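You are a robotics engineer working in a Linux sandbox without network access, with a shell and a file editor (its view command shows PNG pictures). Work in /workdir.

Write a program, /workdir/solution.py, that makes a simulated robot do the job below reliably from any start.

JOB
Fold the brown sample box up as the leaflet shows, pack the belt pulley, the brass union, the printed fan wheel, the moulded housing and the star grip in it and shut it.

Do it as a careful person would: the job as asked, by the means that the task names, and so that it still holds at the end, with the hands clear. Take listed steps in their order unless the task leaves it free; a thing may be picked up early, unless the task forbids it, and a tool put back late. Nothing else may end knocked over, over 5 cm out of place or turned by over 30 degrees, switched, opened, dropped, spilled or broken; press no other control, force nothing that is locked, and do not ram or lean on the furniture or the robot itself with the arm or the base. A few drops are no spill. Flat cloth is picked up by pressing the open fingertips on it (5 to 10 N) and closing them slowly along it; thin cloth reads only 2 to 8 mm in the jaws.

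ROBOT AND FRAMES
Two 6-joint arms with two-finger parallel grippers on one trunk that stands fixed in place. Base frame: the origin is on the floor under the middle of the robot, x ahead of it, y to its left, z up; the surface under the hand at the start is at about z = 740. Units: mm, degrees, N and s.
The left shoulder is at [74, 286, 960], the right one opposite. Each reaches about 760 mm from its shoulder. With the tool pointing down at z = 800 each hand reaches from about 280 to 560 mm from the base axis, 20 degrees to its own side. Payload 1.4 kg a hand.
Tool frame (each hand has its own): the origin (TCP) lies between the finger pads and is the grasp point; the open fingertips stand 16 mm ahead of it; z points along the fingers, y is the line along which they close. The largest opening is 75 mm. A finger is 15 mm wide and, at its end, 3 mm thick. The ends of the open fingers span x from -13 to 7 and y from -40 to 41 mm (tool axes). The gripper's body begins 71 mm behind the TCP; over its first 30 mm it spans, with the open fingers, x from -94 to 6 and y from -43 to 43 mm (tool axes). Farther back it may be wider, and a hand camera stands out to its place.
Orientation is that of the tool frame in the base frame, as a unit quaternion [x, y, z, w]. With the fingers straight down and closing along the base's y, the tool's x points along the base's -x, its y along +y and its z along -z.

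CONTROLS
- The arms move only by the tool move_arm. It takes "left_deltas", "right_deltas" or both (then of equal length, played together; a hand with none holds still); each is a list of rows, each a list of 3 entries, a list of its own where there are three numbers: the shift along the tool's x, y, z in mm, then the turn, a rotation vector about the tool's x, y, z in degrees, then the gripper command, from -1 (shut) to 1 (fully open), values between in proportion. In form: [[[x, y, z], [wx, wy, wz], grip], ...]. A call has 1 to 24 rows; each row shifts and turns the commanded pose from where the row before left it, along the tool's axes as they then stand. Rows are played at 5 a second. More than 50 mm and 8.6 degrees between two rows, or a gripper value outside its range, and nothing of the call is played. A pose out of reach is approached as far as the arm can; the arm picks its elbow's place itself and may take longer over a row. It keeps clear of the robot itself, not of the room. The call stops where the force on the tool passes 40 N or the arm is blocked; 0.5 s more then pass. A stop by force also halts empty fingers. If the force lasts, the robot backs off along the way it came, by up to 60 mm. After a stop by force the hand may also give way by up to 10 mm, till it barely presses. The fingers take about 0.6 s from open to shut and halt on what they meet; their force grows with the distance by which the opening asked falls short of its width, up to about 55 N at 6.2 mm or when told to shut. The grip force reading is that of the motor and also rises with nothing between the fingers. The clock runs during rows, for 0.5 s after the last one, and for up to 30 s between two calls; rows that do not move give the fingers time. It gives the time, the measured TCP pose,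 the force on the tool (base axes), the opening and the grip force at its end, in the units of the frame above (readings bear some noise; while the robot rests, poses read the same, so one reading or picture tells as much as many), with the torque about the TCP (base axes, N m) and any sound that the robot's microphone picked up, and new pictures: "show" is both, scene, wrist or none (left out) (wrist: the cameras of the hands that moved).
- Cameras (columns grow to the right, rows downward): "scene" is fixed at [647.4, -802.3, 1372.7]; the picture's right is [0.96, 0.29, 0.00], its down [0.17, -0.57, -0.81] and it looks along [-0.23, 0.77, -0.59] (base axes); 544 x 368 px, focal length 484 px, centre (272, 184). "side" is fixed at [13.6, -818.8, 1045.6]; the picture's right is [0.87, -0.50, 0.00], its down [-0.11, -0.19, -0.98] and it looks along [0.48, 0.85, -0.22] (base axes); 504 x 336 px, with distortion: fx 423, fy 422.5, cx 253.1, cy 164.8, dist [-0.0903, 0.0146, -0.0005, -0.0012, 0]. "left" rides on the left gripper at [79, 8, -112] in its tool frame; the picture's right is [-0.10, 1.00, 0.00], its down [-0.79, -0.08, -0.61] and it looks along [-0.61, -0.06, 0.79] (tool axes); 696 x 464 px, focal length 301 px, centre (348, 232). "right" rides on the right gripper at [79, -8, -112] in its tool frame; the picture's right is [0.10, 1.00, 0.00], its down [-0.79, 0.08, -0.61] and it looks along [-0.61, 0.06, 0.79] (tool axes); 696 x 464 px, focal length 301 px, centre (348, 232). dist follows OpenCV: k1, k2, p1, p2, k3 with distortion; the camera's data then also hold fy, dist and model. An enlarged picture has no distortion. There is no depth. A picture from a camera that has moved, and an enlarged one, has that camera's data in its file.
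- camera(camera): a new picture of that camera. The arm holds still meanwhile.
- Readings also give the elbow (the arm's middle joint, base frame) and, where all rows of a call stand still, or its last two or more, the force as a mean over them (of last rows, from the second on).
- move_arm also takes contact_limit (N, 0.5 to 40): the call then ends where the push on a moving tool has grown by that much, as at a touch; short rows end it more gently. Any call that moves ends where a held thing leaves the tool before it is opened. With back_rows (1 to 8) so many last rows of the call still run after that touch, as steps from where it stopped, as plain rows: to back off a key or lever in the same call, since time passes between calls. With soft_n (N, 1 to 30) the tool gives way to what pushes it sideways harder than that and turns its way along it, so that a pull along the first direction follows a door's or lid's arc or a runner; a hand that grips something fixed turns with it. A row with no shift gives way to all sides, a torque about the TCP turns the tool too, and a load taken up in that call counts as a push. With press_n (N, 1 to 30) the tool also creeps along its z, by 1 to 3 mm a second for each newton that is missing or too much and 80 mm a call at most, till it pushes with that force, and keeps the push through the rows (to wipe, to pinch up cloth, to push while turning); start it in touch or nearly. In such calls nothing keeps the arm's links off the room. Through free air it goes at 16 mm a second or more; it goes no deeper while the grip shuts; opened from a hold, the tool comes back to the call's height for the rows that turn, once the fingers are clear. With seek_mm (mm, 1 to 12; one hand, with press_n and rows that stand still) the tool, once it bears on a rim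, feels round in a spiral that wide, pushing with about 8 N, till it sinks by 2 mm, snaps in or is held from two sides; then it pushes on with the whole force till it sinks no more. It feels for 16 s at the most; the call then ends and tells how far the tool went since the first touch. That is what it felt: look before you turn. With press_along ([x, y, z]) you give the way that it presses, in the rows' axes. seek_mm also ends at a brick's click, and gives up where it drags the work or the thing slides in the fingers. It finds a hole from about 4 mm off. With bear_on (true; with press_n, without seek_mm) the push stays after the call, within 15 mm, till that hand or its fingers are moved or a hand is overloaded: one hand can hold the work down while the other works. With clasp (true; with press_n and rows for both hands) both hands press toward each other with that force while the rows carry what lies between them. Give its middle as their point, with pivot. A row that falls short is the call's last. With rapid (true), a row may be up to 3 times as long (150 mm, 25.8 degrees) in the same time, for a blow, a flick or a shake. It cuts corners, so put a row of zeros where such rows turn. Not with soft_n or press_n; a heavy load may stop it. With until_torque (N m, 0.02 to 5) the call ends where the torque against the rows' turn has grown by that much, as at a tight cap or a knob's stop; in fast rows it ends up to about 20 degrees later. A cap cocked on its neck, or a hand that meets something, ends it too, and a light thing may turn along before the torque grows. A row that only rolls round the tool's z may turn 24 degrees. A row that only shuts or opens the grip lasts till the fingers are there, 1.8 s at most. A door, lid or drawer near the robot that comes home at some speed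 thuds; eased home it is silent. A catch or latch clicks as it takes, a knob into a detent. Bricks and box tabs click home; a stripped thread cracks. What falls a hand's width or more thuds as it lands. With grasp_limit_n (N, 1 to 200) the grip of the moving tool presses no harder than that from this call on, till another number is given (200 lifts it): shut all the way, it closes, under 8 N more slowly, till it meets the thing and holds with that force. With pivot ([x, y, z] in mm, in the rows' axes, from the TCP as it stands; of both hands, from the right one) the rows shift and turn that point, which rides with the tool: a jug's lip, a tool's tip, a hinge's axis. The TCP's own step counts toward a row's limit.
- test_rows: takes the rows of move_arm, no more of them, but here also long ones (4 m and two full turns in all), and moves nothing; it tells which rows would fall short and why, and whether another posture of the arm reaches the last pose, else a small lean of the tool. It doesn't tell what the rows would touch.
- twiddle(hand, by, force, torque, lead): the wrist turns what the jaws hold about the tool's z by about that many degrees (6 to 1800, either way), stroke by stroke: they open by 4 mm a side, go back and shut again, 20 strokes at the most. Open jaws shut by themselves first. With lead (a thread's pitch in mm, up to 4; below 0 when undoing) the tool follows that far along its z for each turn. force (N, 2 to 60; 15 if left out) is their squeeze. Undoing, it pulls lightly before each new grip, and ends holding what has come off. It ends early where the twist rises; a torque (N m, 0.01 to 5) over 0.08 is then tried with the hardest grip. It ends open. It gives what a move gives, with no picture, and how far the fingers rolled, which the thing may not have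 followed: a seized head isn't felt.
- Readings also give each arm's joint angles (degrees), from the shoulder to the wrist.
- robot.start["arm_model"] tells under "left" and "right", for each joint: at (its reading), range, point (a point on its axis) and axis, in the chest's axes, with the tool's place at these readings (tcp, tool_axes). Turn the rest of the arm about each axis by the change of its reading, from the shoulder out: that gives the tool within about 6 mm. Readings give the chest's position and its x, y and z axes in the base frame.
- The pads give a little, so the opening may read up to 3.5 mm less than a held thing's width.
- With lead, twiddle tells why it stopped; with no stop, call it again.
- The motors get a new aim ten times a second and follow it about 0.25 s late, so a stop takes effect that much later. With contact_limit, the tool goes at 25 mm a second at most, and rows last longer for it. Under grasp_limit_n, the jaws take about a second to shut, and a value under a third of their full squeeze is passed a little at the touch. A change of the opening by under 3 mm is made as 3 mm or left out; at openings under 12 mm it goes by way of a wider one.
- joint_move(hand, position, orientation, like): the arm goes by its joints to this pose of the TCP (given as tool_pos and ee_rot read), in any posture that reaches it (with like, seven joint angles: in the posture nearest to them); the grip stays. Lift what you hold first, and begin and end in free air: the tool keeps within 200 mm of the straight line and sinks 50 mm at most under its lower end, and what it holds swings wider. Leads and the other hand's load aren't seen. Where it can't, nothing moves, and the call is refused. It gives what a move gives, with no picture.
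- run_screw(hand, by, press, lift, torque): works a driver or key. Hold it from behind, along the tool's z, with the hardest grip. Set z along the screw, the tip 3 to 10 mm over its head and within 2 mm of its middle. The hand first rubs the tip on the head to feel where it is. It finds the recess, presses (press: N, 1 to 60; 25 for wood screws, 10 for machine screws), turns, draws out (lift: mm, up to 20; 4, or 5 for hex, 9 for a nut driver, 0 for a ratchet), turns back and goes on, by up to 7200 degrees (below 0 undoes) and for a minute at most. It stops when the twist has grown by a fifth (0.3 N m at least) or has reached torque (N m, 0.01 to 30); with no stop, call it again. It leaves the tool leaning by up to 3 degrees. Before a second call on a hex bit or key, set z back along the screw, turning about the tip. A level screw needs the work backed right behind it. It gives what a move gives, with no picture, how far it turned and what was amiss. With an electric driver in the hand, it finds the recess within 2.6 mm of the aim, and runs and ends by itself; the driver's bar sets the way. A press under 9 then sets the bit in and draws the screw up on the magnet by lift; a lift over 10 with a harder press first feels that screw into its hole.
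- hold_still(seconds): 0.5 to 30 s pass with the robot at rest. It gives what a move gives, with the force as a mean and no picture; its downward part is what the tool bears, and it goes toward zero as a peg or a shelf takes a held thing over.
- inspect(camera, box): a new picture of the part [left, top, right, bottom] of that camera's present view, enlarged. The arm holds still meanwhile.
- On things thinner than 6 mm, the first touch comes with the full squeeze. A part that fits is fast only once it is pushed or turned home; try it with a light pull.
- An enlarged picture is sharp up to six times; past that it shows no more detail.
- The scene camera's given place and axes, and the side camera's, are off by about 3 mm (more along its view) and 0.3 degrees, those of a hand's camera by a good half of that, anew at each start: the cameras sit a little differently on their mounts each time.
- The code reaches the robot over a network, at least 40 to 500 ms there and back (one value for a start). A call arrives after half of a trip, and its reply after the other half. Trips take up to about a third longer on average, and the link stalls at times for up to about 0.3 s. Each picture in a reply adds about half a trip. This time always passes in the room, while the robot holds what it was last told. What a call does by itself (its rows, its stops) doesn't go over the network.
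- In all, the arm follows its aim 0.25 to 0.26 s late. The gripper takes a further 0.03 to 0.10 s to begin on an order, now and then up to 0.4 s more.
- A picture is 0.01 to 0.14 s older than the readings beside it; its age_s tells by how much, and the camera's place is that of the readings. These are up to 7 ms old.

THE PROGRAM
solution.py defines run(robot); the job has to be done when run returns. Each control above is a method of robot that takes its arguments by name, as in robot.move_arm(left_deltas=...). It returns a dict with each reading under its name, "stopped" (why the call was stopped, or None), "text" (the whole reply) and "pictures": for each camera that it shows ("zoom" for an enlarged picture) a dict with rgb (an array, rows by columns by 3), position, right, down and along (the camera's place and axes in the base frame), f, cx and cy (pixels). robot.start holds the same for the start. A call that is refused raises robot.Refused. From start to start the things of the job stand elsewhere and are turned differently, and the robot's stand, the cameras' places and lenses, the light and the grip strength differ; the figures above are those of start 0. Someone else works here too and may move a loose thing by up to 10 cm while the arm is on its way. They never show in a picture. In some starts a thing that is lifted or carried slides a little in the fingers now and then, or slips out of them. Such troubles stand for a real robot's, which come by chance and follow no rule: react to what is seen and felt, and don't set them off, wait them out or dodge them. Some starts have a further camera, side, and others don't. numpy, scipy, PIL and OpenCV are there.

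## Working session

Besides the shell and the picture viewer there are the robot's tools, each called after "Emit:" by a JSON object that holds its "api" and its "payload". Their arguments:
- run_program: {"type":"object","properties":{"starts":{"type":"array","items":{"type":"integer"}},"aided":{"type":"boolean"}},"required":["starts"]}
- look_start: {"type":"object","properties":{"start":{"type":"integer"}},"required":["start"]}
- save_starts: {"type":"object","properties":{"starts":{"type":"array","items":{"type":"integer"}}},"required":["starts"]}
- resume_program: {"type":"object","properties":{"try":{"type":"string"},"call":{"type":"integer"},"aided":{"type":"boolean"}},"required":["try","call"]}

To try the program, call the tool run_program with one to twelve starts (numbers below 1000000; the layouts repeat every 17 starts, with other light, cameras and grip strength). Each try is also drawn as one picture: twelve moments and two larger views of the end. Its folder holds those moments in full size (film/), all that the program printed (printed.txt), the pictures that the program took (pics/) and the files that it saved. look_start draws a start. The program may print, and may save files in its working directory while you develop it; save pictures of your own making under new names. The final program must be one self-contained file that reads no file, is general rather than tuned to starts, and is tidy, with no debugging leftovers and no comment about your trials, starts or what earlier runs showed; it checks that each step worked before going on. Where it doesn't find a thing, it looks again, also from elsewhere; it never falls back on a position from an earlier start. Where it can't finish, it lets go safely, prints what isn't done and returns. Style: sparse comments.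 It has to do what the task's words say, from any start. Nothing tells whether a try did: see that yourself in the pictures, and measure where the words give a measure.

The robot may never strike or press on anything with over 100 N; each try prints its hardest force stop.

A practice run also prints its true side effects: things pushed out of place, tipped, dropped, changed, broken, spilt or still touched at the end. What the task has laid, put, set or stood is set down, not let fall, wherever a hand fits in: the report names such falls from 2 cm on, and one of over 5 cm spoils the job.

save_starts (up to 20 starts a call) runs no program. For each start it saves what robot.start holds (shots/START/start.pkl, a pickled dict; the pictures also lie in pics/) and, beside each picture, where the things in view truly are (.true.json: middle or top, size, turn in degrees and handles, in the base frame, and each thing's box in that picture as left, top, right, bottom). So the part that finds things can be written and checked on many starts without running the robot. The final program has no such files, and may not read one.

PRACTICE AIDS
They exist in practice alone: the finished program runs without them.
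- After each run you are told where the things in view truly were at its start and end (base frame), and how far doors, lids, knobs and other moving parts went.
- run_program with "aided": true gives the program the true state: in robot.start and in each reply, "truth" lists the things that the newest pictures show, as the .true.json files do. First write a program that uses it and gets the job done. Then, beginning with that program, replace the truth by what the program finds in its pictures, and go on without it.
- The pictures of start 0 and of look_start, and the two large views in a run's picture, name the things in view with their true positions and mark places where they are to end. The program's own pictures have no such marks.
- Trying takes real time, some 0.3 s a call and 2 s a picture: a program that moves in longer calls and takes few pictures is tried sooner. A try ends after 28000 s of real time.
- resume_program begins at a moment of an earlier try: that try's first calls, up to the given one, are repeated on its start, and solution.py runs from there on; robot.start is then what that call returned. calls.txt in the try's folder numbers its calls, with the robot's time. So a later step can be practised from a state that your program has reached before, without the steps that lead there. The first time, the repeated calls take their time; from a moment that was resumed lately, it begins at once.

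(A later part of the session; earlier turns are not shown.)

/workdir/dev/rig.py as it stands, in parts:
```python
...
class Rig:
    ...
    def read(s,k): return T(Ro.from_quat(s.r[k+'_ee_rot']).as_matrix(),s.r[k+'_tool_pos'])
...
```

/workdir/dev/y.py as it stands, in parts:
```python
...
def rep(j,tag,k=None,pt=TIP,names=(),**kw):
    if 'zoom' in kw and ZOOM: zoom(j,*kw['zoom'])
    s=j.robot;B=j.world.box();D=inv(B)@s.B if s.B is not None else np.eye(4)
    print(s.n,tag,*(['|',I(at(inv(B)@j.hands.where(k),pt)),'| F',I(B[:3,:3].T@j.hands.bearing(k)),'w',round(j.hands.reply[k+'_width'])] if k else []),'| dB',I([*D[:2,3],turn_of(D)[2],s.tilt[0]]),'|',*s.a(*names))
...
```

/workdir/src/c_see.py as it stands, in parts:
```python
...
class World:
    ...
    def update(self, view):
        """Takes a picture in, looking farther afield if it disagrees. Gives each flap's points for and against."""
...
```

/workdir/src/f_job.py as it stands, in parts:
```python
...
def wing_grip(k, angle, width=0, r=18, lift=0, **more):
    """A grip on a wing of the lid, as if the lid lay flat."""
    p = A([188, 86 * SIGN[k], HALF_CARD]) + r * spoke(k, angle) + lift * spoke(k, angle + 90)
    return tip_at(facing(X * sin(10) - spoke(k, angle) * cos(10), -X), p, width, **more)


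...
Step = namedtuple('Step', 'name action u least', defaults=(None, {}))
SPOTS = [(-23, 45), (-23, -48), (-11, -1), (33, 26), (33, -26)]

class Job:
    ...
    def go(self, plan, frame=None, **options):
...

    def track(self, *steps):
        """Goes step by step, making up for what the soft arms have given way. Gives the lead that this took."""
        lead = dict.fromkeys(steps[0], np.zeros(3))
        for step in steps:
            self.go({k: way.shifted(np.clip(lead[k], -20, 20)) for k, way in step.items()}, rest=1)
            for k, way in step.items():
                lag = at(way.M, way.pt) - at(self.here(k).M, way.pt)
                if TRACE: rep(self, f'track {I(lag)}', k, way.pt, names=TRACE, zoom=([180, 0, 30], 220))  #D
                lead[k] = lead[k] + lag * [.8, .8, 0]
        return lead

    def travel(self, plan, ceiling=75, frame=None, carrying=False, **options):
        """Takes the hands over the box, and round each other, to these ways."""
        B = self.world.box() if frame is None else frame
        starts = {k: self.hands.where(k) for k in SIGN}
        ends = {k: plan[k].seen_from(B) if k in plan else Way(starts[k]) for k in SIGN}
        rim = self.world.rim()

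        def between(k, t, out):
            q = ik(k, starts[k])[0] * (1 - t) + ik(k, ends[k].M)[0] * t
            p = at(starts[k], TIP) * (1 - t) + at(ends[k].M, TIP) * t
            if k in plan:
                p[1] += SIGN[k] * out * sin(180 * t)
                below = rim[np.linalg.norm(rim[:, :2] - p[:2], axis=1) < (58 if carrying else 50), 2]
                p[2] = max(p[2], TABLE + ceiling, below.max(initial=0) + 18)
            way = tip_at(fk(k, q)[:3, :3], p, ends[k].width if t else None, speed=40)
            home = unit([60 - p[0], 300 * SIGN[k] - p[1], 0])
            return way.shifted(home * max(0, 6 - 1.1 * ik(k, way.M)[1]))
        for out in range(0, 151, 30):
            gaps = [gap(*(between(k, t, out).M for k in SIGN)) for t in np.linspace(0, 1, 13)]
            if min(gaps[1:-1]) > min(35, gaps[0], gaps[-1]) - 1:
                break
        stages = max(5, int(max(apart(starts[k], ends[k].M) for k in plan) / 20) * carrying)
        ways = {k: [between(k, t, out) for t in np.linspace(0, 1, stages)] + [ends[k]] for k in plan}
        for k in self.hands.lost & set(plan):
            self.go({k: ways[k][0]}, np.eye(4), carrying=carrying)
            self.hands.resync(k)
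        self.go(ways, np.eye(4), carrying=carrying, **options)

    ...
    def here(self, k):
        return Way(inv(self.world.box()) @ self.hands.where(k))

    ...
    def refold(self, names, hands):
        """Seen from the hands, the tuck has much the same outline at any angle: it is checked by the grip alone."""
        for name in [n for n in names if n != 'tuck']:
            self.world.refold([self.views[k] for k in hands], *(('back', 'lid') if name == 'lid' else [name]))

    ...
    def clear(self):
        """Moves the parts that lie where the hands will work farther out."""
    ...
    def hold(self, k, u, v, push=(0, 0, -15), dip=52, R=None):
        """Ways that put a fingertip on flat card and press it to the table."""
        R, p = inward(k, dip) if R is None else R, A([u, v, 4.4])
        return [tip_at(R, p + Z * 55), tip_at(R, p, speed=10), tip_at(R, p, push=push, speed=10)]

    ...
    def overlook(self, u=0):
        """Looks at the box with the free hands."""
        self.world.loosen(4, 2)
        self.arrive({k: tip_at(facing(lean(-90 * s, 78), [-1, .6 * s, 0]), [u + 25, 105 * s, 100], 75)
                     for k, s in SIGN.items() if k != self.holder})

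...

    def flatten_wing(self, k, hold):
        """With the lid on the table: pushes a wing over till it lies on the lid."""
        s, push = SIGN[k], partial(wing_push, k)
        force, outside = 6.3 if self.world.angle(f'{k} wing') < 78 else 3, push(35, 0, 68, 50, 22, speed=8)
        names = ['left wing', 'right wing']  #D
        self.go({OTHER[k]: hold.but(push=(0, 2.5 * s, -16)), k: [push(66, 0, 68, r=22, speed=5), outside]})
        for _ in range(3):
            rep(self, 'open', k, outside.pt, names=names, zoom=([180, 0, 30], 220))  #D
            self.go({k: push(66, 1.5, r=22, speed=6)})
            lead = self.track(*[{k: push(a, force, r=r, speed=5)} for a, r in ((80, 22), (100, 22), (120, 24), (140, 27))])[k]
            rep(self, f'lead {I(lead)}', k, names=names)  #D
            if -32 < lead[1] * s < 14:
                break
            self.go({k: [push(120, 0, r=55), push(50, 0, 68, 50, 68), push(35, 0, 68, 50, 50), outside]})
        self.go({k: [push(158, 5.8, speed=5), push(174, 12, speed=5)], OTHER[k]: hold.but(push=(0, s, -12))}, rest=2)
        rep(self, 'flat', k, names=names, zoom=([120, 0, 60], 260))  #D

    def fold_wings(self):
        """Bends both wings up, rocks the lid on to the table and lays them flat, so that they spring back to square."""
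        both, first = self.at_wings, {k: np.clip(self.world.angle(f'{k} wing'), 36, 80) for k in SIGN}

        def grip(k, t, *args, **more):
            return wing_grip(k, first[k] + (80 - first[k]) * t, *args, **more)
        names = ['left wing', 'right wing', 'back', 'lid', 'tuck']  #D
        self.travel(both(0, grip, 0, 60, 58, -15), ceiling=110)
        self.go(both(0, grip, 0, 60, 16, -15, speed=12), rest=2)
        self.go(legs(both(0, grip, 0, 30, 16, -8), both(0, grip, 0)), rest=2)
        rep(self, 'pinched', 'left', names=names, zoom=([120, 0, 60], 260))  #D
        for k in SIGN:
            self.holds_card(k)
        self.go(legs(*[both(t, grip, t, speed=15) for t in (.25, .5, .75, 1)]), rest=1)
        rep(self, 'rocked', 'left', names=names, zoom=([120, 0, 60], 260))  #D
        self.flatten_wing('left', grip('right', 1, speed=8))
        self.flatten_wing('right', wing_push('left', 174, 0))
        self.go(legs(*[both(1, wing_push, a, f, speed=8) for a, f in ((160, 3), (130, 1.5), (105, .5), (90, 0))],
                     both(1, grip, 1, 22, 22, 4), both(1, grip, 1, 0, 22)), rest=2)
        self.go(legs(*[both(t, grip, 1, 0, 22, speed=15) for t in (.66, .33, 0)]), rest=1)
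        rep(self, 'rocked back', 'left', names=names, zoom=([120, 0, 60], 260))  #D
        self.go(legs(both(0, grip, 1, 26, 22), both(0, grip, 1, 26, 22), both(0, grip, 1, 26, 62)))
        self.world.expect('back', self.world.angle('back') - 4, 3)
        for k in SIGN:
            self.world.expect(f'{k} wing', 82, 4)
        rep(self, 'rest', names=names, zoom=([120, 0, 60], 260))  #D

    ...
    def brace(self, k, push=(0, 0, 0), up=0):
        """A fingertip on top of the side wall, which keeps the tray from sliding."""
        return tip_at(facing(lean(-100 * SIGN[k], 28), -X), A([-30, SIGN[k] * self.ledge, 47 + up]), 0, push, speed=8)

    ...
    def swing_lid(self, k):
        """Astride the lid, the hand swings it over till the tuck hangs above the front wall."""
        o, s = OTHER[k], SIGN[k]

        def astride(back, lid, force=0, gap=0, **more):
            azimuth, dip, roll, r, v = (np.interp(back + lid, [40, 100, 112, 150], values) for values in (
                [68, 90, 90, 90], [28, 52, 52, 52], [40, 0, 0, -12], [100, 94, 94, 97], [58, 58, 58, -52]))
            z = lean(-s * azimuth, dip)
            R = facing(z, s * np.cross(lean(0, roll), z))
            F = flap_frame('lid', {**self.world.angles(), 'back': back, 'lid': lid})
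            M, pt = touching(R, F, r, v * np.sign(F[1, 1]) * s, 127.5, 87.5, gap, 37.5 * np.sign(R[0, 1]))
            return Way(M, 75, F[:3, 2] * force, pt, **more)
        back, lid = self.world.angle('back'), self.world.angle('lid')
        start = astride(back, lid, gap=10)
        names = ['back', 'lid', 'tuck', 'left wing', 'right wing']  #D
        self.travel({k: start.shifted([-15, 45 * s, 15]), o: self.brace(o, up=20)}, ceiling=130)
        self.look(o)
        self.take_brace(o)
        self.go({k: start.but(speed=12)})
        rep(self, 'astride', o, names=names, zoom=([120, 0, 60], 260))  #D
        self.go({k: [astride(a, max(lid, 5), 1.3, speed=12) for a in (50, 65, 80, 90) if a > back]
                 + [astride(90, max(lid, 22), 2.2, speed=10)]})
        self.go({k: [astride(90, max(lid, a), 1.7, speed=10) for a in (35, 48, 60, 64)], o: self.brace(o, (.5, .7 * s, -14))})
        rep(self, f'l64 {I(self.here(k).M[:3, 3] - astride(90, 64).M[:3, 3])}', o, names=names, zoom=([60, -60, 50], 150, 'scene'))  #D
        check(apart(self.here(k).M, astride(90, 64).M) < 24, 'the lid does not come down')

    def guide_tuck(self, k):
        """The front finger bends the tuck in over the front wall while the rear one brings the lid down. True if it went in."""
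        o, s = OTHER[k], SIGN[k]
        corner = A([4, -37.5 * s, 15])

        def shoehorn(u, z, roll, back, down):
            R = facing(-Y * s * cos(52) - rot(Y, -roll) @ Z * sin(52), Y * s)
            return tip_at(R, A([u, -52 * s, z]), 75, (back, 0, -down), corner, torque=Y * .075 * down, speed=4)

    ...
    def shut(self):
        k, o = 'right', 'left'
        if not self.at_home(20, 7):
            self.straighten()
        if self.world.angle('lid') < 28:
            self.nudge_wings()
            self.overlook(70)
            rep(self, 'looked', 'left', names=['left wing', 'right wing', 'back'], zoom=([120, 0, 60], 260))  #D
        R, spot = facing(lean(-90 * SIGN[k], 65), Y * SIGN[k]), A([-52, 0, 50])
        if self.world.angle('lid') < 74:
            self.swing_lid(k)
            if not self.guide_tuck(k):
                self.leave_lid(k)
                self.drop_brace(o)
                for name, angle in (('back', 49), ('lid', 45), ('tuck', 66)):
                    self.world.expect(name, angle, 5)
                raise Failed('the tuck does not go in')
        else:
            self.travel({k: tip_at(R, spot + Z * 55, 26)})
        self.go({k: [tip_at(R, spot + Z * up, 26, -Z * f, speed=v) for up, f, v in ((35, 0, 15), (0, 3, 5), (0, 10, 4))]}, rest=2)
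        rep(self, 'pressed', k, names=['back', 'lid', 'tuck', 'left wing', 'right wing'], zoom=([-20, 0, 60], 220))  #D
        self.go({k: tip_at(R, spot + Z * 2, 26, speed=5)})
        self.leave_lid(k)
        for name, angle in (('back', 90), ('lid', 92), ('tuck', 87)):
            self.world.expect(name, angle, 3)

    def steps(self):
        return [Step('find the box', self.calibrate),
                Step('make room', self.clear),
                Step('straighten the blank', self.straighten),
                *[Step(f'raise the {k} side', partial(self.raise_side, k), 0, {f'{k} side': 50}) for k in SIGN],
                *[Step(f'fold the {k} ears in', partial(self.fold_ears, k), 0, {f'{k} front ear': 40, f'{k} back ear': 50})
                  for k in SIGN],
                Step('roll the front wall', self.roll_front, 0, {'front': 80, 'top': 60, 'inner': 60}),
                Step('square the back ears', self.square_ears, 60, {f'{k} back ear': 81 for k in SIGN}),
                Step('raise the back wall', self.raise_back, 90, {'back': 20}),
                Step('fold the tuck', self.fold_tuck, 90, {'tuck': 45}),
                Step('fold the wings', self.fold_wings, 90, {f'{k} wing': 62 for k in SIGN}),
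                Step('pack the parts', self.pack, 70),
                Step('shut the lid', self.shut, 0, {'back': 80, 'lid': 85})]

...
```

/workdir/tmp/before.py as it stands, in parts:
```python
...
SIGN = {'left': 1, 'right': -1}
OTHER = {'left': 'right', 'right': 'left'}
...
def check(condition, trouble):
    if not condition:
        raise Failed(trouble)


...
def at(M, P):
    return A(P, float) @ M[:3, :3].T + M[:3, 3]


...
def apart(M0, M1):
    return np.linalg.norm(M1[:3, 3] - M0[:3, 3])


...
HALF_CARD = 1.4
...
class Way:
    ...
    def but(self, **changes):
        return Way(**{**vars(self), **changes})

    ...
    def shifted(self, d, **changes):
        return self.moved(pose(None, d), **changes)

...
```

```bash
cd /workdir && cp -r src tmp/src_bak9 && python3 - <<'E'
p='src/f_job.py';s=open(p).read()
a=s.index("    def flatten_wing(self, k, hold):");b=s.index("    def fold_wings(self):")
s=s[:a]+'''    def flatten_wing(self, k, hold):
        """With the lid on the table: pushes a wing over, no faster than it yields, till it lies on the lid."""
        o, s, push = OTHER[k], SIGN[k], partial(wing_push, k)
        names = ['left wing', 'right wing']  #D
        self.go({o: hold.but(push=(0, 2.5 * s, -16)), k: [push(66, 0, 68, r=22, speed=5), push(35, 0, 68, 50, 22, speed=8)]})
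        rep(self, f'open {I(at(self.here(o).M, hold.pt) - at(hold.M, hold.pt))}', k, names=names, zoom=([180, 0, 30], 220))  #D
        self.go({k: push(66, 1.5, r=22, speed=6)})
        angle, force = 66, 3
        while angle < 138:
            way, before = push(angle + 15, force, r=27, speed=5), angle
            self.go({k: way}, rest=1)
            _, v, z = at(self.here(k).M, way.pt) * [1, s, 1] - [0, 86, HALF_CARD]
            rep(self, f'yield {angle:.0f} {force:.1f} {I(at(self.here(o).M, hold.pt) - at(hold.M, hold.pt))}', k, way.pt, names=names)  #D
            angle = np.degrees(np.arccos(np.clip(v / 27, -1, 1)))
            force += angle < before + 7
            check(np.hypot(v, z) < 42, 'the finger has slipped off the wing')
            check(force < 12, 'the wing does not yield')
        check(force > 3, 'the finger has missed the wing')
        self.go({k: [push(160, 6, speed=5), push(174, 12, speed=5)], o: hold.but(push=(0, s, -12))}, rest=2)
        rep(self, 'flat', k, way.pt, names=names, zoom=([120, 0, 60], 260))  #D

'''+s[b:]
s=s.replace("{f'{k} wing': 62 for k in SIGN}","{f'{k} wing': 70 for k in SIGN}")
open(p,'w').write(s)
E
grep -n "self.track\|lead = " src/f_job.py; dev/b until=wings ZOOM=False from=093_start6003:wings from=090_start3402:wings && cat dev/fake.py | head -40; cat dev/lg
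```

```text
75:        lead = dict.fromkeys(steps[0], np.zeros(3))
275:            self.track(*[ways(t, 0, 6, 1.8) for t in (.4, .8, 1, 1)])
886:            lead = z + 14 - pad()[2]
resume 093_start6003 call 170
resume 090_start3402 call 180
"""dry run of solution.py against a trivial robot: catches typos and joint limits. args: layouts"""
import sys,pickle,json,glob,numpy as np,os
from scipy.spatial.transform import Rotation as Ro
os.makedirs('/workdir/tmp/dry',exist_ok=True);src=open('/workdir/solution.py').read();os.chdir('/workdir/tmp/dry')
for n in map(int,sys.argv[1:]):
    st=pickle.load(open(f'/workdir/shots/{n}/start.pkl','rb'));tr=[t for f in glob.glob(f'/workdir/shots/{n}/pics/*.true.json') for t in json.load(open(f))['things']]
    G={};exec(src,G);G['FEED']=False;G['DRY']=True
    class R:
        Refused=RuntimeError
        def __init__(s): s.start=dict(st,truth=tr);s.r=dict(st);s.t=0
        def move_arm(s,**k):
            r=dict(s.r,stopped=None,text='')
            for h in('left','right'):
                M=G['pose'](Ro.from_quat(r[h+'_ee_rot']).as_matrix(),r[h+'_tool_pos'])
                for d,w,g in k.get(h+'_deltas',[]): M=M@G['twist'](np.r_[d,w]);r[h+"_width"]=max((g+1)*37.5,30 if k.get("grasp_limit_n",200)==25 else 2)
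                r[h+'_tool_pos']=M[:3,3];r[h+'_ee_rot']=Ro.from_matrix(M[:3,:3]).as_quat()
            s.t+=.7+.2*max(len(k.get(h+'_deltas',[])) for h in('left','right'));r['clock']=s.t;s.r=r;return r
        def camera(s,**k): return st
        def __getattr__(s,n): return lambda **k:s.r
    G['World'].update=lambda s,v:np.array([[50]*len(G['FLAPS']),[0]*len(G['FLAPS'])]);G['World'].refold=lambda *a:0;G['World'].fit_mount=lambda s,v:None
    G['Hands'].joints=lambda s,k:s.aim[k]+G['sag'](k,s.aim[k])
    G["Job"].parts_seen=lambda s,k,oc=0:[np.array([[x+a,y+b] for a,b in((-19,-14),(19,-14),(19,14),(-19,14))],np.float32) for x,y in [t["centre"][:2] for t in {t["name"]:t for t in tr if "box" not in t["name"] and "centre" in t}.values()]][:len(s.spots)]
    G['check']=lambda *a:None
    r=R();G['run'](r);print('layout',n,'sim time',round(r.t));step='';tb=False;seen=set()
    for l in open('log.txt'):
        if l[0]=='#': step=l[2:].rsplit(' ',2)[0]
        tb=tb or 'Traceback' in l or 'File "' in l
        if tb or (step not in os.environ.get('SKIP','').split(',') and ('LIMIT' in l or 'CLASH' in l) and (step,l[:5],l.split()[2]) not in seen): print('  ',step,l.rstrip()[:160]);seen.add((step,l[:5],(l.split()+['']*3)[2]))
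#!/bin/bash
cd /workdir; date; d=$(ls -d runs/* | tail -${1:-1}); for x in $d; do echo == $x; cat $x/log.txt $x/printed.txt; done
```

Emit:
{"api": "resume_program", "payload": {"try": "093_start6003", "call": 170, "aided": true}}

```text
start 6003: the program ran to its end; ended at 561 s after 32 calls; force stops 0; side effects: none; picture: runs/094_start6003/film.png
truly, at the start (base frame, mm): brown sample box middle [339.0, -88.0, 741.0], turned -63.0 degrees; belt pulley middle [302.0, 163.0, 748.0], turned -105.0 degrees; brown sample box inside top [341.0, -87.0, 743.0], turned -63.0 degrees; brass union middle [423.0, 174.0, 749.0], turned 13.0 degrees; printed fan wheel middle [252.0, -282.0, 749.0], turned -109.0 degrees; moulded housing middle [346.0, -291.0, 748.0], turned 84.0 degrees; star grip middle [339.0, -355.0, 749.0], turned -93.0 degrees; brown sample box left side middle [288.0, 14.0, 741.0], turned to 0.0 degrees (shut 90.0, open 0.0); brown sample box left front ear middle [204.0, -28.0, 741.0], turned to -0.0 degrees (shut 90.0, open 0.0); brown sample box left back ear middle [370.0, 55.0, 741.0], turned to 0.0 degrees (shut 90.0, open 0.0); brown sample box front wall middle [257.0, -129.0, 741.0], turned to -0.0 degrees (shut 90.0, open 0.0); brown sample box right front ear middle [306.0, -232.0, 741.0], turned to -0.0 degrees (shut 90.0, open 0.0); brown sample box wall top middle [234.0, -140.0, 741.0], turned to -0.0 degrees (shut 90.0, open 0.0); brown sample box back wall middle [421.0, -47.0, 741.0], turned to -0.0 degrees (shut 90.0, open 0.0); brown sample box right side middle [390.0, -190.0, 741.0], turned to 0.0 degrees (shut 90.0, open 0.0); brown sample box inner wall middle [211.0, -152.0, 741.0], turned to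 0.0 degrees (shut 90.0, open 0.0)
truly, at the end (base frame, mm): brown sample box middle [349.0, 2.0, 741.0], turned -88.0 degrees; belt pulley middle [301.0, 230.0, 748.0], turned -97.0 degrees; brown sample box inside top [351.0, 2.0, 743.0], turned -88.0 degrees; brass union middle [420.0, 228.0, 749.0], turned 15.0 degrees; printed fan wheel middle [252.0, -282.0, 749.0], turned -109.0 degrees; moulded housing middle [346.0, -291.0, 748.0], turned 84.0 degrees; star grip middle [339.0, -355.0, 749.0], turned -93.0 degrees; brown sample box left lid wing middle [498.0, 96.0, 818.0], turned to 83.8 degrees (shut 90.0, open 0.0); brown sample box right lid wing middle [505.0, -82.0, 818.0], turned to 80.7 degrees (shut 90.0, open 0.0); brown sample box left back ear middle [413.0, 70.0, 764.0], turned to 88.5 degrees (shut 90.0, open 0.0); brown sample box right back ear middle [418.0, -61.0, 763.0], turned to 88.4 degrees (shut 90.0, open 0.0); brown sample box lid middle [509.0, 8.0, 803.0], turned to -0.3 degrees (shut 90.0, open 0.0); brown sample box lid flap middle [559.0, 10.0, 857.0], turned to 64.3 degrees (shut 90.0, open 0.0); brown sample box left side middle [346.0, 93.0, 764.0], turned to 90.8 degrees (shut 90.0, open 0.0); brown sample box back wall middle [437.0, 5.0, 754.0], turned to 34.3 degrees (shut 90.0, open 0.0); brown sample box right side middle [353.0, -89.0, 764.0], turned to 91.2 degrees (shut 90.0, open 0.0)
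truly, parts that move: brown sample box left side turns from 90 (shut) to 0 (open) degrees: 0 at the start, -0.1 to 135.9 on the way, 90.8 at the end; brown sample box left front ear turns from 90 (shut) to 0 (open) degrees: -0 at the start, -2.9 to 118.4 on the way, 89.6 at the end; brown sample box left back ear turns from 90 (shut) to 0 (open) degrees: 0 at the start, -2.9 to 171.5 on the way, 88.5 at the end; brown sample box front wall turns from 90 (shut) to 0 (open) degrees: -0 at the start, -0.1 to 90.7 on the way, 89.4 at the end; brown sample box right front ear turns from 90 (shut) to 0 (open) degrees: -0 at the start, -2 to 113.3 on the way, 89.6 at the end; brown sample box wall top turns from 90 (shut) to 0 (open) degrees: -0 at the start, -0 to 97.4 on the way, 85.2 at the end; brown sample box back wall turns from 90 (shut) to 0 (open) degrees: -0 at the start, -0.7 to 38.2 on the way, 34.3 at the end; brown sample box right side turns from 90 (shut) to 0 (open) degrees: 0 at the start, -0.1 to 135.4 on the way, 91.2 at the end
```

```bash
cd /workdir && dev/lg 1 | grep -v CLASH
```

```text
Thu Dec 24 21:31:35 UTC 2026
== runs/094_start6003
# wings 170 500
173 pinched | 155 103 81 | F -1 -2 0 w 2 | dB 5 -1 1 0 | 35.4 36.0 36.5 1.7 64.6
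174 rocked | 188 90 20 | F 5 -3 0 w 2 | dB 18 -4 1 33 | 78.9 79.4 33.8 -1.9 64.4
175 open 9 -0 7 | 185 86 15 | F 10 -4 -1 w 50 | dB 20 -5 1 34 | 37.9 80.1
177 yield 66 3.0 9 -0 7 | 185 93 22 | F -1 -3 2 w 22 | dB 20 -6 1 34 | 69.5 81.7
178 yield 76 3.0 9 -0 7 | 184 92 23 | F 6 -5 -0 w 22 | dB 20 -6 1 34 | 70.5 81.9
179 yield 76 4.0 9 -0 7 | 184 92 23 | F 5 -6 1 w 22 | dB 20 -6 1 34 | 71.4 81.8
180 yield 77 5.0 9 -0 7 | 184 91 23 | F 3 -8 1 w 22 | dB 20 -6 1 34 | 72.0 81.8
181 yield 78 6.0 9 -0 7 | 184 91 22 | F -0 -7 -0 w 22 | dB 20 -6 1 34 | 73.7 81.5
182 yield 79 7.0 9 -0 7 | 184 90 21 | F 1 -8 -0 w 22 | dB 20 -6 1 34 | 77.7 81.1
183 yield 81 8.0 9 -0 7 | 184 86 22 | F -0 -8 -1 w 22 | dB 20 -6 1 34 | 93.5 81.0
184 yield 91 8.0 9 -0 7 | 184 83 19 | F -1 -7 -1 w 22 | dB 20 -5 1 34 | 103.6 80.2
185 yield 96 9.0 9 -0 7 | 184 74 18 | F 3 -8 -2 w 22 | dB 20 -5 1 34 | 131.1 80.2
186 yield 116 9.0 9 -0 7 | 179 50 13 | F 4 -4 -4 w 22 | dB 20 -5 1 34 | 166.4 80.2
187 flat | 181 49 11 | F -2 -0 -14 w 21 | dB 20 -5 1 34 | 172.0 80.1
188 open -7 -10 5 | 190 -84 18 | F 11 4 -0 w 50 | dB 20 -5 1 34 | 172.0 46.9
190 yield 66 3.0 -7 -10 5 | 189 -94 21 | F -0 3 2 w 22 | dB 20 -5 1 34 | 172.0 73.7
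191 yield 72 4.0 -7 -10 5 | 189 -92 22 | F -4 4 1 w 22 | dB 20 -5 1 34 | 172.0 79.0
192 yield 76 5.0 -7 -10 5 | 189 -90 23 | F -1 5 1 w 22 | dB 20 -5 1 34 | 172.0 85.0
193 yield 81 6.0 -7 -10 5 | 189 -85 23 | F -9 3 0 w 22 | dB 20 -5 1 34 | 172.0 100.6
194 yield 93 6.0 -7 -10 5 | 188 -82 22 | F 10 9 -0 w 22 | dB 20 -5 1 34 | 172.0 109.0
195 yield 99 7.0 -7 -10 5 | 188 -76 21 | F -2 5 -1 w 22 | dB 20 -5 1 34 | 172.0 123.5
196 yield 111 7.0 -7 -10 5 | 188 -74 19 | F -2 4 -3 w 22 | dB 20 -5 1 34 | 172.0 132.6
197 yield 117 8.0 -7 -10 5 | 187 -63 14 | F 5 5 -3 w 22 | dB 20 -5 1 34 | 172.0 157.2
198 flat | 188 -58 9 | F -2 0 -13 w 22 | dB 20 -5 1 34 | 172.0 172.0
200 rocked back | 146 92 88 | F -3 0 1 w 2 | dB 3 -3 1 0 | 80.1 80.7 34.0 4.2 64.3
201 rest | dB 3 -3 1 0 | 83.8 80.7 34.3 -0.3 64.3
202 seen 80 77 | dB 5 -3 -0 0 | 83.8 80.7
```

```bash
cd /workdir && python3 - <<'E'
p='src/f_job.py';s=open(p).read()
s=s.replace("self.go({k: push(66, 1.5, r=22, speed=6)})\n        angle, force = 66, 3","self.go({k: push(66, 1.5, r=26, speed=6)})\n        angle, force = 66, 3.5")
s=s.replace("push(angle + 15, force, r=27, speed=5), angle","push(angle + 15, force, r=np.interp(angle, [80, 115], [31, 27]), speed=5), angle")
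s=s.replace("force += angle < before + 7","force += np.clip((before + 12 - angle) / 10, -1.5, 1)")
s=s.replace("check(force > 3, 'the finger has missed","check(force > 2.5, 'the finger has missed")
# track: only straighten uses it
a=s.index("    def track(self, *steps):");b=s.index("    def travel(self")
s=s[:a]+'''    def track(self, *steps):
        """Goes step by step, making up for what the soft arms have given way."""
        lead = dict.fromkeys(steps[0], np.zeros(3))
        for step in steps:
            self.go({k: way.shifted(np.clip(lead[k], -20, 20)) for k, way in step.items()}, rest=1)
            for k, way in step.items():
                lead[k] = lead[k] + (at(way.M, way.pt) - at(self.here(k).M, way.pt)) * [.8, .8, 0]

'''+s[b:]
open(p,'w').write(s)
E
dev/b until=wings ZOOM=False from=093_start6003:wings from=090_start3402:wings
```

```text
resume 093_start6003 call 170
resume 090_start3402 call 180
```

Emit:
{"api": "resume_program", "payload": {"try": "093_start6003", "call": 170, "aided": true}}

```text
start 6003: the program ran to its end; ended at 563 s after 33 calls; force stops 0; side effects: none; picture: runs/095_start6003/film.png
truly, at the start (base frame, mm): brown sample box middle [339.0, -88.0, 741.0], turned -63.0 degrees; belt pulley middle [302.0, 163.0, 748.0], turned -105.0 degrees; brown sample box inside top [341.0, -87.0, 743.0], turned -63.0 degrees; brass union middle [423.0, 174.0, 749.0], turned 13.0 degrees; printed fan wheel middle [252.0, -282.0, 749.0], turned -109.0 degrees; moulded housing middle [346.0, -291.0, 748.0], turned 84.0 degrees; star grip middle [339.0, -355.0, 749.0], turned -93.0 degrees; brown sample box left side middle [288.0, 14.0, 741.0], turned to 0.0 degrees (shut 90.0, open 0.0); brown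 sample box left front ear middle [204.0, -28.0, 741.0], turned to -0.0 degrees (shut 90.0, open 0.0); brown sample box left back ear middle [370.0, 55.0, 741.0], turned to 0.0 degrees (shut 90.0, open 0.0); brown sample box front wall middle [257.0, -129.0, 741.0], turned to -0.0 degrees (shut 90.0, open 0.0); brown sample box right front ear middle [306.0, -232.0, 741.0], turned to -0.0 degrees (shut 90.0, open 0.0); brown sample box wall top middle [234.0, -140.0, 741.0], turned to -0.0 degrees (shut 90.0, open 0.0); brown sample box back wall middle [421.0, -47.0, 741.0], turned to -0.0 degrees (shut 90.0, open 0.0); brown sample box right side middle [390.0, -190.0, 741.0], turned to 0.0 degrees (shut 90.0, open 0.0); brown sample box inner wall middle [211.0, -152.0, 741.0], turned to 0.0 degrees (shut 90.0, open 0.0)
truly, at the end (base frame, mm): brown sample box middle [352.0, 2.0, 741.0], turned -88.0 degrees; belt pulley middle [301.0, 230.0, 748.0], turned -97.0 degrees; brown sample box inside top [353.0, 2.0, 743.0], turned -88.0 degrees; brass union middle [420.0, 228.0, 749.0], turned 15.0 degrees; printed fan wheel middle [252.0, -282.0, 749.0], turned -109.0 degrees; moulded housing middle [346.0, -291.0, 748.0], turned 84.0 degrees; star grip middle [339.0, -355.0, 749.0], turned -93.0 degrees; brown sample box left lid wing middle [501.0, 96.0, 818.0], turned to 83.8 degrees (shut 90.0, open 0.0); brown sample box right lid wing middle [508.0, -82.0, 817.0], turned to 80.9 degrees (shut 90.0, open 0.0); brown sample box left back ear middle [415.0, 70.0, 764.0], turned to 88.6 degrees (shut 90.0, open 0.0); brown sample box right back ear middle [420.0, -61.0, 763.0], turned to 88.4 degrees (shut 90.0, open 0.0); brown sample box lid middle [511.0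, 7.0, 802.0], turned to -0.4 degrees (shut 90.0, open 0.0); brown sample box lid flap middle [562.0, 9.0, 855.0], turned to 64.3 degrees (shut 90.0, open 0.0); brown sample box left side middle [348.0, 93.0, 764.0], turned to 90.8 degrees (shut 90.0, open 0.0); brown sample box back wall middle [439.0, 5.0, 754.0], turned to 33.9 degrees (shut 90.0, open 0.0); brown sample box right side middle [355.0, -89.0, 764.0], turned to 91.2 degrees (shut 90.0, open 0.0)
truly, parts that move: brown sample box left side turns from 90 (shut) to 0 (open) degrees: 0 at the start, 0 to 91 on the way, 90.8 at the end; brown sample box left front ear turns from 90 (shut) to 0 (open) degrees: -0 at the start, -0 to -0 on the way, -0 at the end; brown sample box left back ear turns from 90 (shut) to 0 (open) degrees: 0 at the start, 0 to 89.4 on the way, 88.6 at the end; brown sample box front wall turns from 90 (shut) to 0 (open) degrees: -0 at the start, -0 to -0 on the way, -0 at the end; brown sample box right front ear turns from 90 (shut) to 0 (open) degrees: -0 at the start, -0 to -0 on the way, -0 at the end; brown sample box wall top turns from 90 (shut) to 0 (open) degrees: -0 at the start, -0 to -0 on the way, -0 at the end; brown sample box back wall turns from 90 (shut) to 0 (open) degrees: -0 at the start, -0 to 38.2 on the way, 33.9 at the end; brown sample box right side turns from 90 (shut) to 0 (open) degrees: 0 at the start, 0 to 91.4 on the way, 91.2 at the end
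```

```bash
cd /workdir && dev/lg 1 | grep -v CLASH
```

```text
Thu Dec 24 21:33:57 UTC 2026
== runs/095_start6003
# wings 170 500
173 pinched | 154 102 81 | F -2 -2 -0 w 2 | dB 5 -3 1 0 | 35.5 36.5 36.4 1.9 64.6
174 rocked | 187 90 21 | F 13 -6 -1 w 2 | dB 18 -4 1 32 | 79.1 79.5 33.4 -1.7 64.4
175 open 8 -1 6 | 185 84 18 | F 0 -1 0 w 50 | dB 19 -6 1 33 | 39.9 80.9
177 yield 66 3.5 8 -1 6 | 185 91 27 | F -13 -0 3 w 22 | dB 19 -8 1 34 | 69.6 83.1
178 yield 79 3.4 8 -1 6 | 185 91 27 | F 3 -5 -1 w 22 | dB 19 -8 1 34 | 70.6 83.2
179 yield 80 4.4 8 -1 6 | 185 91 27 | F 4 -6 0 w 22 | dB 19 -8 1 34 | 71.7 83.1
180 yield 80 5.4 8 -1 6 | 185 90 27 | F -1 -7 0 w 22 | dB 19 -8 1 33 | 73.1 83.0
181 yield 82 6.4 8 -1 6 | 185 89 27 | F 1 -8 -0 w 22 | dB 19 -8 1 33 | 78.0 82.9
182 yield 84 7.3 8 -1 6 | 185 83 25 | F -2 -6 -0 w 22 | dB 19 -7 1 33 | 97.1 82.3
183 yield 97 7.2 8 -1 6 | 184 80 21 | F 2 -7 -1 w 22 | dB 18 -7 1 33 | 107.4 81.0
184 yield 103 7.8 8 -1 6 | 184 75 19 | F -0 -6 -2 w 22 | dB 18 -7 1 33 | 121.7 81.0
185 yield 113 8.0 8 -1 6 | 185 70 15 | F 2 -6 -3 w 22 | dB 18 -7 1 33 | 144.0 81.0
186 yield 127 7.8 8 -1 6 | 185 67 11 | F -3 -4 -5 w 22 | dB 19 -7 1 33 | 161.2 80.9
187 yield 135 8.2 8 -1 6 | 185 66 7 | F -2 -4 -6 w 22 | dB 19 -7 1 33 | 172.0 80.9
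188 flat | 186 66 8 | F -1 -3 -15 w 22 | dB 18 -7 1 33 | 172.0 80.7
189 open -2 8 2 | 189 -84 18 | F 1 0 0 w 50 | dB 18 -7 1 33 | 172.0 47.6
191 yield 66 3.5 -2 8 3 | 189 -95 28 | F 3 4 1 w 22 | dB 18 -6 1 33 | 172.0 78.0
192 yield 72 4.1 -2 8 3 | 189 -93 27 | F 1 5 2 w 22 | dB 18 -7 1 33 | 172.0 83.3
193 yield 76 4.9 -2 8 3 | 189 -89 28 | F 3 6 1 w 22 | dB 18 -6 1 33 | 172.0 93.7
194 yield 84 5.3 -2 8 2 | 189 -85 27 | F -2 4 0 w 22 | dB 18 -7 1 33 | 172.0 103.4
195 yield 93 5.6 -2 8 2 | 188 -77 27 | F 2 5 -0 w 22 | dB 18 -7 1 33 | 172.0 119.6
196 yield 110 5.1 -2 8 2 | 188 -70 23 | F 4 4 -3 w 22 | dB 18 -7 1 33 | 172.0 134.7
197 yield 125 4.8 -2 8 2 | 188 -66 18 | F -1 3 -3 w 22 | dB 18 -7 1 33 | 172.0 147.9
198 yield 138 4.7 -2 8 2 | 188 -63 14 | F 2 3 -4 w 22 | dB 18 -7 1 33 | 172.0 159.5
199 flat | 189 -62 9 | F -2 1 -12 w 22 | dB 18 -7 1 33 | 172.0 172.0
201 rocked back | 149 92 90 | F -3 0 2 w 2 | dB 5 -3 1 0 | 80.1 80.9 33.3 5.0 64.3
202 rest | dB 6 -3 1 0 | 83.8 80.9 33.9 -0.4 64.3
203 seen 81 78 | dB 6 -3 -0 0 | 83.8 80.9
```

```bash
cd /workdir && python3 - <<'E'
p='src/f_job.py';s=open(p).read()
s=s.replace("while angle < 138:","while angle < 140:")
s=s.replace("angle = np.degrees(np.arccos(np.clip(v / 27, -1, 1)))","angle = np.degrees(np.arctan2(abs(z), v))")
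s=s.replace("check(np.hypot(v, z) < 42, 'the finger has slipped off the wing')","check(14 < np.hypot(v, z) < 42, 'the finger has slipped off the wing')")
a=s.index("        self.go({k: [astride(a, max(lid, 5), 1.3, speed=12)");b=s.index("    def guide_tuck(self, k):")
s=s[:a]+'''        anchor = self.here(o).M
        for ways in ([astride(a, max(lid, 5), 1.3, speed=12) for a in (50, 65, 80) if a > back or a == 80],
                     [astride(90, max(lid, 5), 1.3, speed=12), astride(90, max(lid, 22), 2.2, speed=10)],
                     *[[astride(90, max(lid, a), 1.7, speed=10)] for a in (35, 48, 56, 64)]):
            self.go({k: ways, **({o: self.brace(o, (.5, .7 * s, -14))} if len(ways) == 1 else {})})
            rep(self, f'swing {I(self.here(k).M[:3, 3] - ways[-1].M[:3, 3])} : {I(self.here(o).M[:3, 3] - anchor[:3, 3])}', o, names=names, zoom=([60, -60, 50], 150, 'scene'))  #D
            if GUARD:  #D
                check(apart(self.here(k).M, ways[-1].M) < 24, 'the lid does not come down')

'''+s[b:]
s=s.replace("""            self.overlook(70)
            rep(self, 'looked', 'left',""","""            self.overlook(70)
            self.refold(WINGS, SIGN)
            rep(self, 'looked ' + I(map(self.world.angle, WINGS)), 'left',""")
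s=s.replace("SPOTS = [(-23, 45)","WINGS = [f'{k} wing' for k in SIGN]\nSPOTS = [(-23, 45)")
s=s.replace("{f'{k} wing': 70 for k in SIGN}","dict.fromkeys(WINGS, 70)")
open(p,'w').write(s)
y=open('dev/y.py').read()
if 'GUARD' not in y: open('dev/y.py','a').write('GUARD=True\n')
E
cat > dev/halfwing.py <<'E'
def _half(self,k,hold):
    if k=='right': return _flat(self,k,hold)
    _flat(self,k,hold)
E
cat > dev/halfwing.py <<'E'
_push=wing_push
def wing_push(k,angle,force,*a,**m):
    if k=='left' and HALF and angle>HALF: angle,force=HALF,min(force,4)
    return _push(k,angle,force,*a,**m)
HALF=0
E
dev/b until=wings ZOOM=False from=093_start6003:wings from=090_start3402:wings
```

```text
resume 093_start6003 call 170
resume 090_start3402 call 180
```

Emit:
{"api": "resume_program", "payload": {"try": "090_start3402", "call": 180, "aided": true}}

```text
start 3402: the program ran to its end; ended at 578 s after 32 calls; force stops 0; side effects: none; picture: runs/096_start3402/film.png
truly, at the start (base frame, mm): brown sample box middle [339.0, -88.0, 741.0], turned -63.0 degrees; belt pulley middle [302.0, 163.0, 748.0], turned -105.0 degrees; brown sample box inside top [341.0, -87.0, 743.0], turned -63.0 degrees; brass union middle [423.0, 174.0, 749.0], turned 13.0 degrees; printed fan wheel middle [252.0, -282.0, 749.0], turned -109.0 degrees; moulded housing middle [346.0, -291.0, 748.0], turned 84.0 degrees; star grip middle [339.0, -355.0, 749.0], turned -93.0 degrees; brown sample box left side middle [288.0, 14.0, 741.0], turned to 0.0 degrees (shut 90.0, open 0.0); brown sample box left front ear middle [204.0, -28.0, 741.0], turned to -0.0 degrees (shut 90.0, open 0.0); brown sample box left back ear middle [370.0, 55.0, 741.0], turned to 0.0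 degrees (shut 90.0, open 0.0); brown sample box right front ear middle [306.0, -232.0, 741.0], turned to -0.0 degrees (shut 90.0, open 0.0); brown sample box front wall middle [257.0, -129.0, 741.0], turned to -0.0 degrees (shut 90.0, open 0.0); brown sample box right side middle [390.0, -190.0, 741.0], turned to 0.0 degrees (shut 90.0, open 0.0); brown sample box back wall middle [421.0, -47.0, 741.0], turned to -0.0 degrees (shut 90.0, open 0.0); brown sample box wall top middle [234.0, -140.0, 741.0], turned to -0.0 degrees (shut 90.0, open 0.0); brown sample box inner wall middle [211.0, -152.0, 741.0], turned to 0.0 degrees (shut 90.0, open 0.0)
truly, at the end (base frame, mm): brown sample box middle [347.0, -2.0, 741.0], turned -88.0 degrees; belt pulley middle [294.0, 231.0, 748.0], turned -94.0 degrees; brown sample box inside top [348.0, -2.0, 743.0], turned -88.0 degrees; brass union middle [421.0, 228.0, 749.0], turned 13.0 degrees; printed fan wheel middle [252.0, -282.0, 749.0], turned -109.0 degrees; moulded housing middle [346.0, -291.0, 748.0], turned 84.0 degrees; star grip middle [339.0, -355.0, 749.0], turned -93.0 degrees; brown sample box left lid wing middle [495.0, 92.0, 819.0], turned to 83.8 degrees (shut 90.0, open 0.0); brown sample box right lid wing middle [501.0, -87.0, 819.0], turned to 80.2 degrees (shut 90.0, open 0.0); brown sample box left back ear middle [410.0, 66.0, 764.0], turned to 89.2 degrees (shut 90.0, open 0.0); brown sample box right back ear middle [415.0, -66.0, 764.0], turned to 88.8 degrees (shut 90.0, open 0.0); brown sample box lid middle [505.0, 3.0, 804.0], turned to -0.4 degrees (shut 90.0, open 0.0); brown sample box lid flap middle [555.0, 5.0, 858.0], turned to 64.5 degrees (shut 90.0, open 0.0); brown sample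 box back wall middle [434.0, 1.0, 755.0], turned to 35.1 degrees (shut 90.0, open 0.0); brown sample box right side middle [350.0, -94.0, 764.0], turned to 90.4 degrees (shut 90.0, open 0.0); brown sample box left side middle [343.0, 89.0, 764.0], turned to 89.4 degrees (shut 90.0, open 0.0)
truly, parts that move: brown sample box left side turns from 90 (shut) to 0 (open) degrees: 0 at the start, -0.1 to 136.1 on the way, 89.4 at the end; brown sample box left front ear turns from 90 (shut) to 0 (open) degrees: -0 at the start, -3.4 to 116.7 on the way, 89.6 at the end; brown sample box left back ear turns from 90 (shut) to 0 (open) degrees: 0 at the start, -3.4 to 172 on the way, 89.2 at the end; brown sample box right front ear turns from 90 (shut) to 0 (open) degrees: -0 at the start, -3.6 to 113.4 on the way, 89.6 at the end; brown sample box front wall turns from 90 (shut) to 0 (open) degrees: -0 at the start, -0.1 to 90.7 on the way, 89.4 at the end; brown sample box right side turns from 90 (shut) to 0 (open) degrees: 0 at the start, -0.1 to 136.5 on the way, 90.4 at the end; brown sample box back wall turns from 90 (shut) to 0 (open) degrees: -0 at the start, -0.7 to 39.1 on the way, 35.1 at the end; brown sample box wall top turns from 90 (shut) to 0 (open) degrees: -0 at the start, -0 to 97.3 on the way, 86.1 at the end
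```

```bash
cd /workdir && dev/lg 1 | grep -v CLASH
```

```text
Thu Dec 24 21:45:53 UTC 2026
== runs/096_start3402
# wings 180 516
183 pinched | 155 104 87 | F -2 -1 0 w 2 | dB 8 -3 -1 0 | 36.0 35.6 37.8 2.4 64.8
184 rocked | 191 89 26 | F 15 -7 -3 w 2 | dB 20 -5 -1 34 | 79.2 79.9 34.6 -1.5 64.6
185 open 4 -3 4 | 187 84 19 | F 3 -1 -1 w 50 | dB 21 -6 -1 35 | 38.5 81.1
187 yield 66 3.5 4 -3 4 | 187 90 30 | F 4 -5 -1 w 22 | dB 21 -9 -1 35 | 68.7 84.2
188 yield 83 3.0 4 -3 4 | 187 90 29 | F 2 -5 -1 w 22 | dB 21 -9 -1 35 | 70.0 83.9
189 yield 83 4.0 4 -3 4 | 187 89 28 | F 2 -5 -1 w 22 | dB 21 -8 -1 35 | 71.9 83.3
190 yield 84 5.0 4 -3 4 | 187 89 27 | F 1 -6 -1 w 23 | dB 21 -8 -1 35 | 72.8 83.0
191 yield 84 6.0 4 -3 4 | 187 87 26 | F -0 -6 0 w 23 | dB 21 -8 -1 35 | 76.7 82.6
192 yield 87 7.0 4 -3 4 | 187 84 26 | F -1 -6 -0 w 23 | dB 21 -8 -1 35 | 87.0 82.4
193 yield 94 7.4 4 -3 4 | 186 81 23 | F -0 -6 -1 w 23 | dB 21 -7 -1 35 | 99.7 81.4
194 yield 104 7.6 4 -3 4 | 186 75 21 | F 0 -5 -3 w 22 | dB 21 -7 -1 35 | 115.4 81.1
195 yield 119 7.3 4 -3 4 | 187 68 16 | F -1 -4 -4 w 22 | dB 21 -7 -1 35 | 141.9 81.1
196 flat | 188 63 8 | F 1 -3 -14 w 22 | dB 21 -7 -1 35 | 172.0 80.6
197 open 1 6 2 | 184 -84 17 | F -4 -1 -1 w 50 | dB 20 -7 -1 35 | 172.0 48.3
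199 yield 66 3.5 0 6 3 | 185 -96 24 | F 0 3 2 w 23 | dB 21 -6 -1 35 | 172.0 76.2
200 yield 66 4.5 0 6 3 | 185 -95 24 | F -2 3 2 w 23 | dB 21 -6 -1 35 | 172.0 80.8
201 yield 69 5.4 0 6 3 | 185 -92 24 | F -4 4 1 w 23 | dB 21 -6 -1 35 | 172.0 88.6
202 yield 76 5.9 0 6 3 | 185 -87 24 | F 1 6 2 w 23 | dB 20 -6 -1 35 | 172.0 100.2
203 yield 86 6.1 0 6 3 | 185 -84 22 | F 3 7 1 w 23 | dB 20 -7 -1 35 | 172.0 108.9
204 yield 94 6.5 0 6 2 | 185 -81 20 | F 4 7 0 w 23 | dB 20 -7 -1 35 | 172.0 120.2
205 yield 106 6.5 0 6 2 | 185 -77 18 | F 2 6 -2 w 23 | dB 20 -7 -1 35 | 172.0 131.9
206 yield 119 6.4 0 6 2 | 185 -74 16 | F -3 3 -3 w 23 | dB 20 -7 -1 35 | 172.0 143.8
207 yield 131 6.4 0 6 2 | 186 -70 10 | F -2 4 -3 w 22 | dB 20 -7 -1 35 | 172.0 161.9
208 flat | 186 -68 7 | F 2 3 -13 w 22 | dB 20 -7 -1 35 | 172.0 172.0
210 rocked back | 146 92 93 | F -1 1 1 w 2 | dB 6 -3 0 0 | 80.2 80.2 34.7 5.0 64.5
211 rest | dB 6 -3 0 0 | 83.8 80.2 35.1 -0.4 64.5
212 seen 81 77 | dB 7 -2 -0 0 | 83.8 80.2
```

```bash
cd /workdir && sed -i 's/r=np.interp(angle, \[80, 115\], \[31, 27\])/r=np.interp(angle, [80, 115], [30, 27])/' src/f_job.py && cat > dev/halfwing.py <<'E'
_flat=Job.flatten_wing
def _fw(self,k,hold):
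    if k=='left': return _flat(self,'right',wing_grip('left',80,speed=8))
    k='left';o,s,push='right',1,partial(wing_push,k);hold=wing_push('right',174,0)
    self.go({o: hold.but(push=(0, 2.5 * s, -16)), k: [push(66, 0, 68, r=22, speed=5), push(35, 0, 68, 50, 22, speed=8)]})
    self.go({k: push(66, 1.5, r=26, speed=6)})
    angle, force = 66, 3.5
    while self.robot.ang['left wing'][0] < HALF:
        way, before = push(angle + 10, force, r=28, speed=5), angle
        self.go({k: way}, rest=1)
        _, v, z = at(self.here(k).M, way.pt) * [1, s, 1] - [0, 86, HALF_CARD]
        angle = np.degrees(np.arctan2(abs(z), v));force += np.clip((before + 8 - angle) / 10, -1.5, .6)
    rep(self,'half',names=WINGS)
    globals()['wing_push']=lambda k,a,f,*x,**m: _push(k,min(a,90) if k=='left' and HALFON else a,min(f,1) if k=='left' and HALFON else f,*x,**m)
_push=wing_push;HALFON=True
Job.flatten_wing=_fw
_reached=Job.reached
Job.reached=lambda s,step: True if 'wings' in step.name else _reached(s,step)
HOOKS['pack']=lambda j:(j.spots.clear(),globals().update(HALFON=False))
HALF=108
E
dev/b ZOOM=False GUARD=False TRIES=1 add=dev/halfwing.py from=093_start6003:wings from=090_start3402:wings
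```

```text
resume 093_start6003 call 170
resume 090_start3402 call 180
```

Emit:
{"api": "resume_program", "payload": {"try": "090_start3402", "call": 180, "aided": true}}

```text
start 3402: the program ran to its end; ended at 667 s after 65 calls; force stops 0; side effects: none; picture: runs/097_start3402/film.png
truly, at the start (base frame, mm): brown sample box middle [339.0, -88.0, 741.0], turned -63.0 degrees; belt pulley middle [302.0, 163.0, 748.0], turned -105.0 degrees; brown sample box inside top [341.0, -87.0, 743.0], turned -63.0 degrees; brass union middle [423.0, 174.0, 749.0], turned 13.0 degrees; printed fan wheel middle [252.0, -282.0, 749.0], turned -109.0 degrees; moulded housing middle [346.0, -291.0, 748.0], turned 84.0 degrees; star grip middle [339.0, -355.0, 749.0], turned -93.0 degrees; brown sample box left side middle [288.0, 14.0, 741.0], turned to 0.0 degrees (shut 90.0, open 0.0); brown sample box left front ear middle [204.0, -28.0, 741.0], turned to -0.0 degrees (shut 90.0, open 0.0); brown sample box left back ear middle [370.0, 55.0, 741.0], turned to 0.0 degrees (shut 90.0, open 0.0); brown sample box right front ear middle [306.0, -232.0, 741.0], turned to -0.0 degrees (shut 90.0, open 0.0); brown sample box front wall middle [257.0, -129.0, 741.0], turned to -0.0 degrees (shut 90.0, open 0.0); brown sample box right side middle [390.0, -190.0, 741.0], turned to 0.0 degrees (shut 90.0, open 0.0); brown sample box back wall middle [421.0, -47.0, 741.0], turned to -0.0 degrees (shut 90.0, open 0.0); brown sample box wall top middle [234.0, -140.0, 741.0], turned to -0.0 degrees (shut 90.0, open 0.0); brown sample box inner wall middle [211.0, -152.0, 741.0], turned to 0.0 degrees (shut 90.0, open 0.0)
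truly, at the end (base frame, mm): brown sample box middle [324.0, 1.0, 741.0], turned -94.0 degrees; belt pulley middle [294.0, 231.0, 748.0], turned -94.0 degrees; brown sample box inside top [325.0, 1.0, 743.0], turned -94.0 degrees; brass union middle [421.0, 228.0, 749.0], turned 13.0 degrees; printed fan wheel middle [252.0, -282.0, 749.0], turned -109.0 degrees; moulded housing middle [346.0, -291.0, 748.0], turned 84.0 degrees; star grip middle [339.0, -355.0, 749.0], turned -93.0 degrees; brown sample box left side middle [330.0, 93.0, 764.0], turned to 88.9 degrees (shut 90.0, open 0.0); brown sample box left front ear middle [262.0, 69.0, 765.0], turned to 89.6 degrees (shut 90.0, open 0.0); brown sample box left lid wing middle [432.0, 92.0, 843.0], turned to 49.8 degrees (shut 90.0, open 0.0); brown sample box left back ear middle [394.0, 63.0, 764.0], turned to 90.1 degrees (shut 90.0, open 0.0); brown sample box wall top middle [258.0, 6.0, 787.0], turned to 86.0 degrees (shut 90.0, open 0.0); brown sample box inner wall middle [262.0, 6.0, 765.0], turned to 93.1 degrees (shut 90.0, open 0.0); brown sample box front wall middle [254.0, 6.0, 764.0], turned to 89.4 degrees (shut 90.0, open 0.0); brown sample box right lid wing middle [415.0, -92.0, 844.0], turned to 91.5 degrees (shut 90.0, open 0.0); brown sample box lid middle [437.0, -7.0, 837.0], turned to 29.1 degrees (shut 90.0, open 0.0)
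truly, parts that move: brown sample box left side turns from 90 (shut) to 0 (open) degrees: 0 at the start, 0 to 89.8 on the way, 88.9 at the end; brown sample box left front ear turns from 90 (shut) to 0 (open) degrees: -0 at the start, -0 to 89.6 on the way, 89.6 at the end; brown sample box left back ear turns from 90 (shut) to 0 (open) degrees: 0 at the start, 0 to 90.1 on the way, 90.1 at the end; brown sample box right front ear turns from 90 (shut) to 0 (open) degrees: -0 at the start, -0 to 89.6 on the way, 89.6 at the end; brown sample box front wall turns from 90 (shut) to 0 (open) degrees: -0 at the start, -0 to 89.4 on the way, 89.4 at the end; brown sample box right side turns from 90 (shut) to 0 (open) degrees: 0 at the start, 0 to 90.6 on the way, 90.4 at the end; brown sample box back wall turns from 90 (shut) to 0 (open) degrees: -0 at the start, -0 to 83.8 on the way, 48.1 at the end; brown sample box wall top turns from 90 (shut) to 0 (open) degrees: -0 at the start, -0 to 86 on the way, 86 at the end
```

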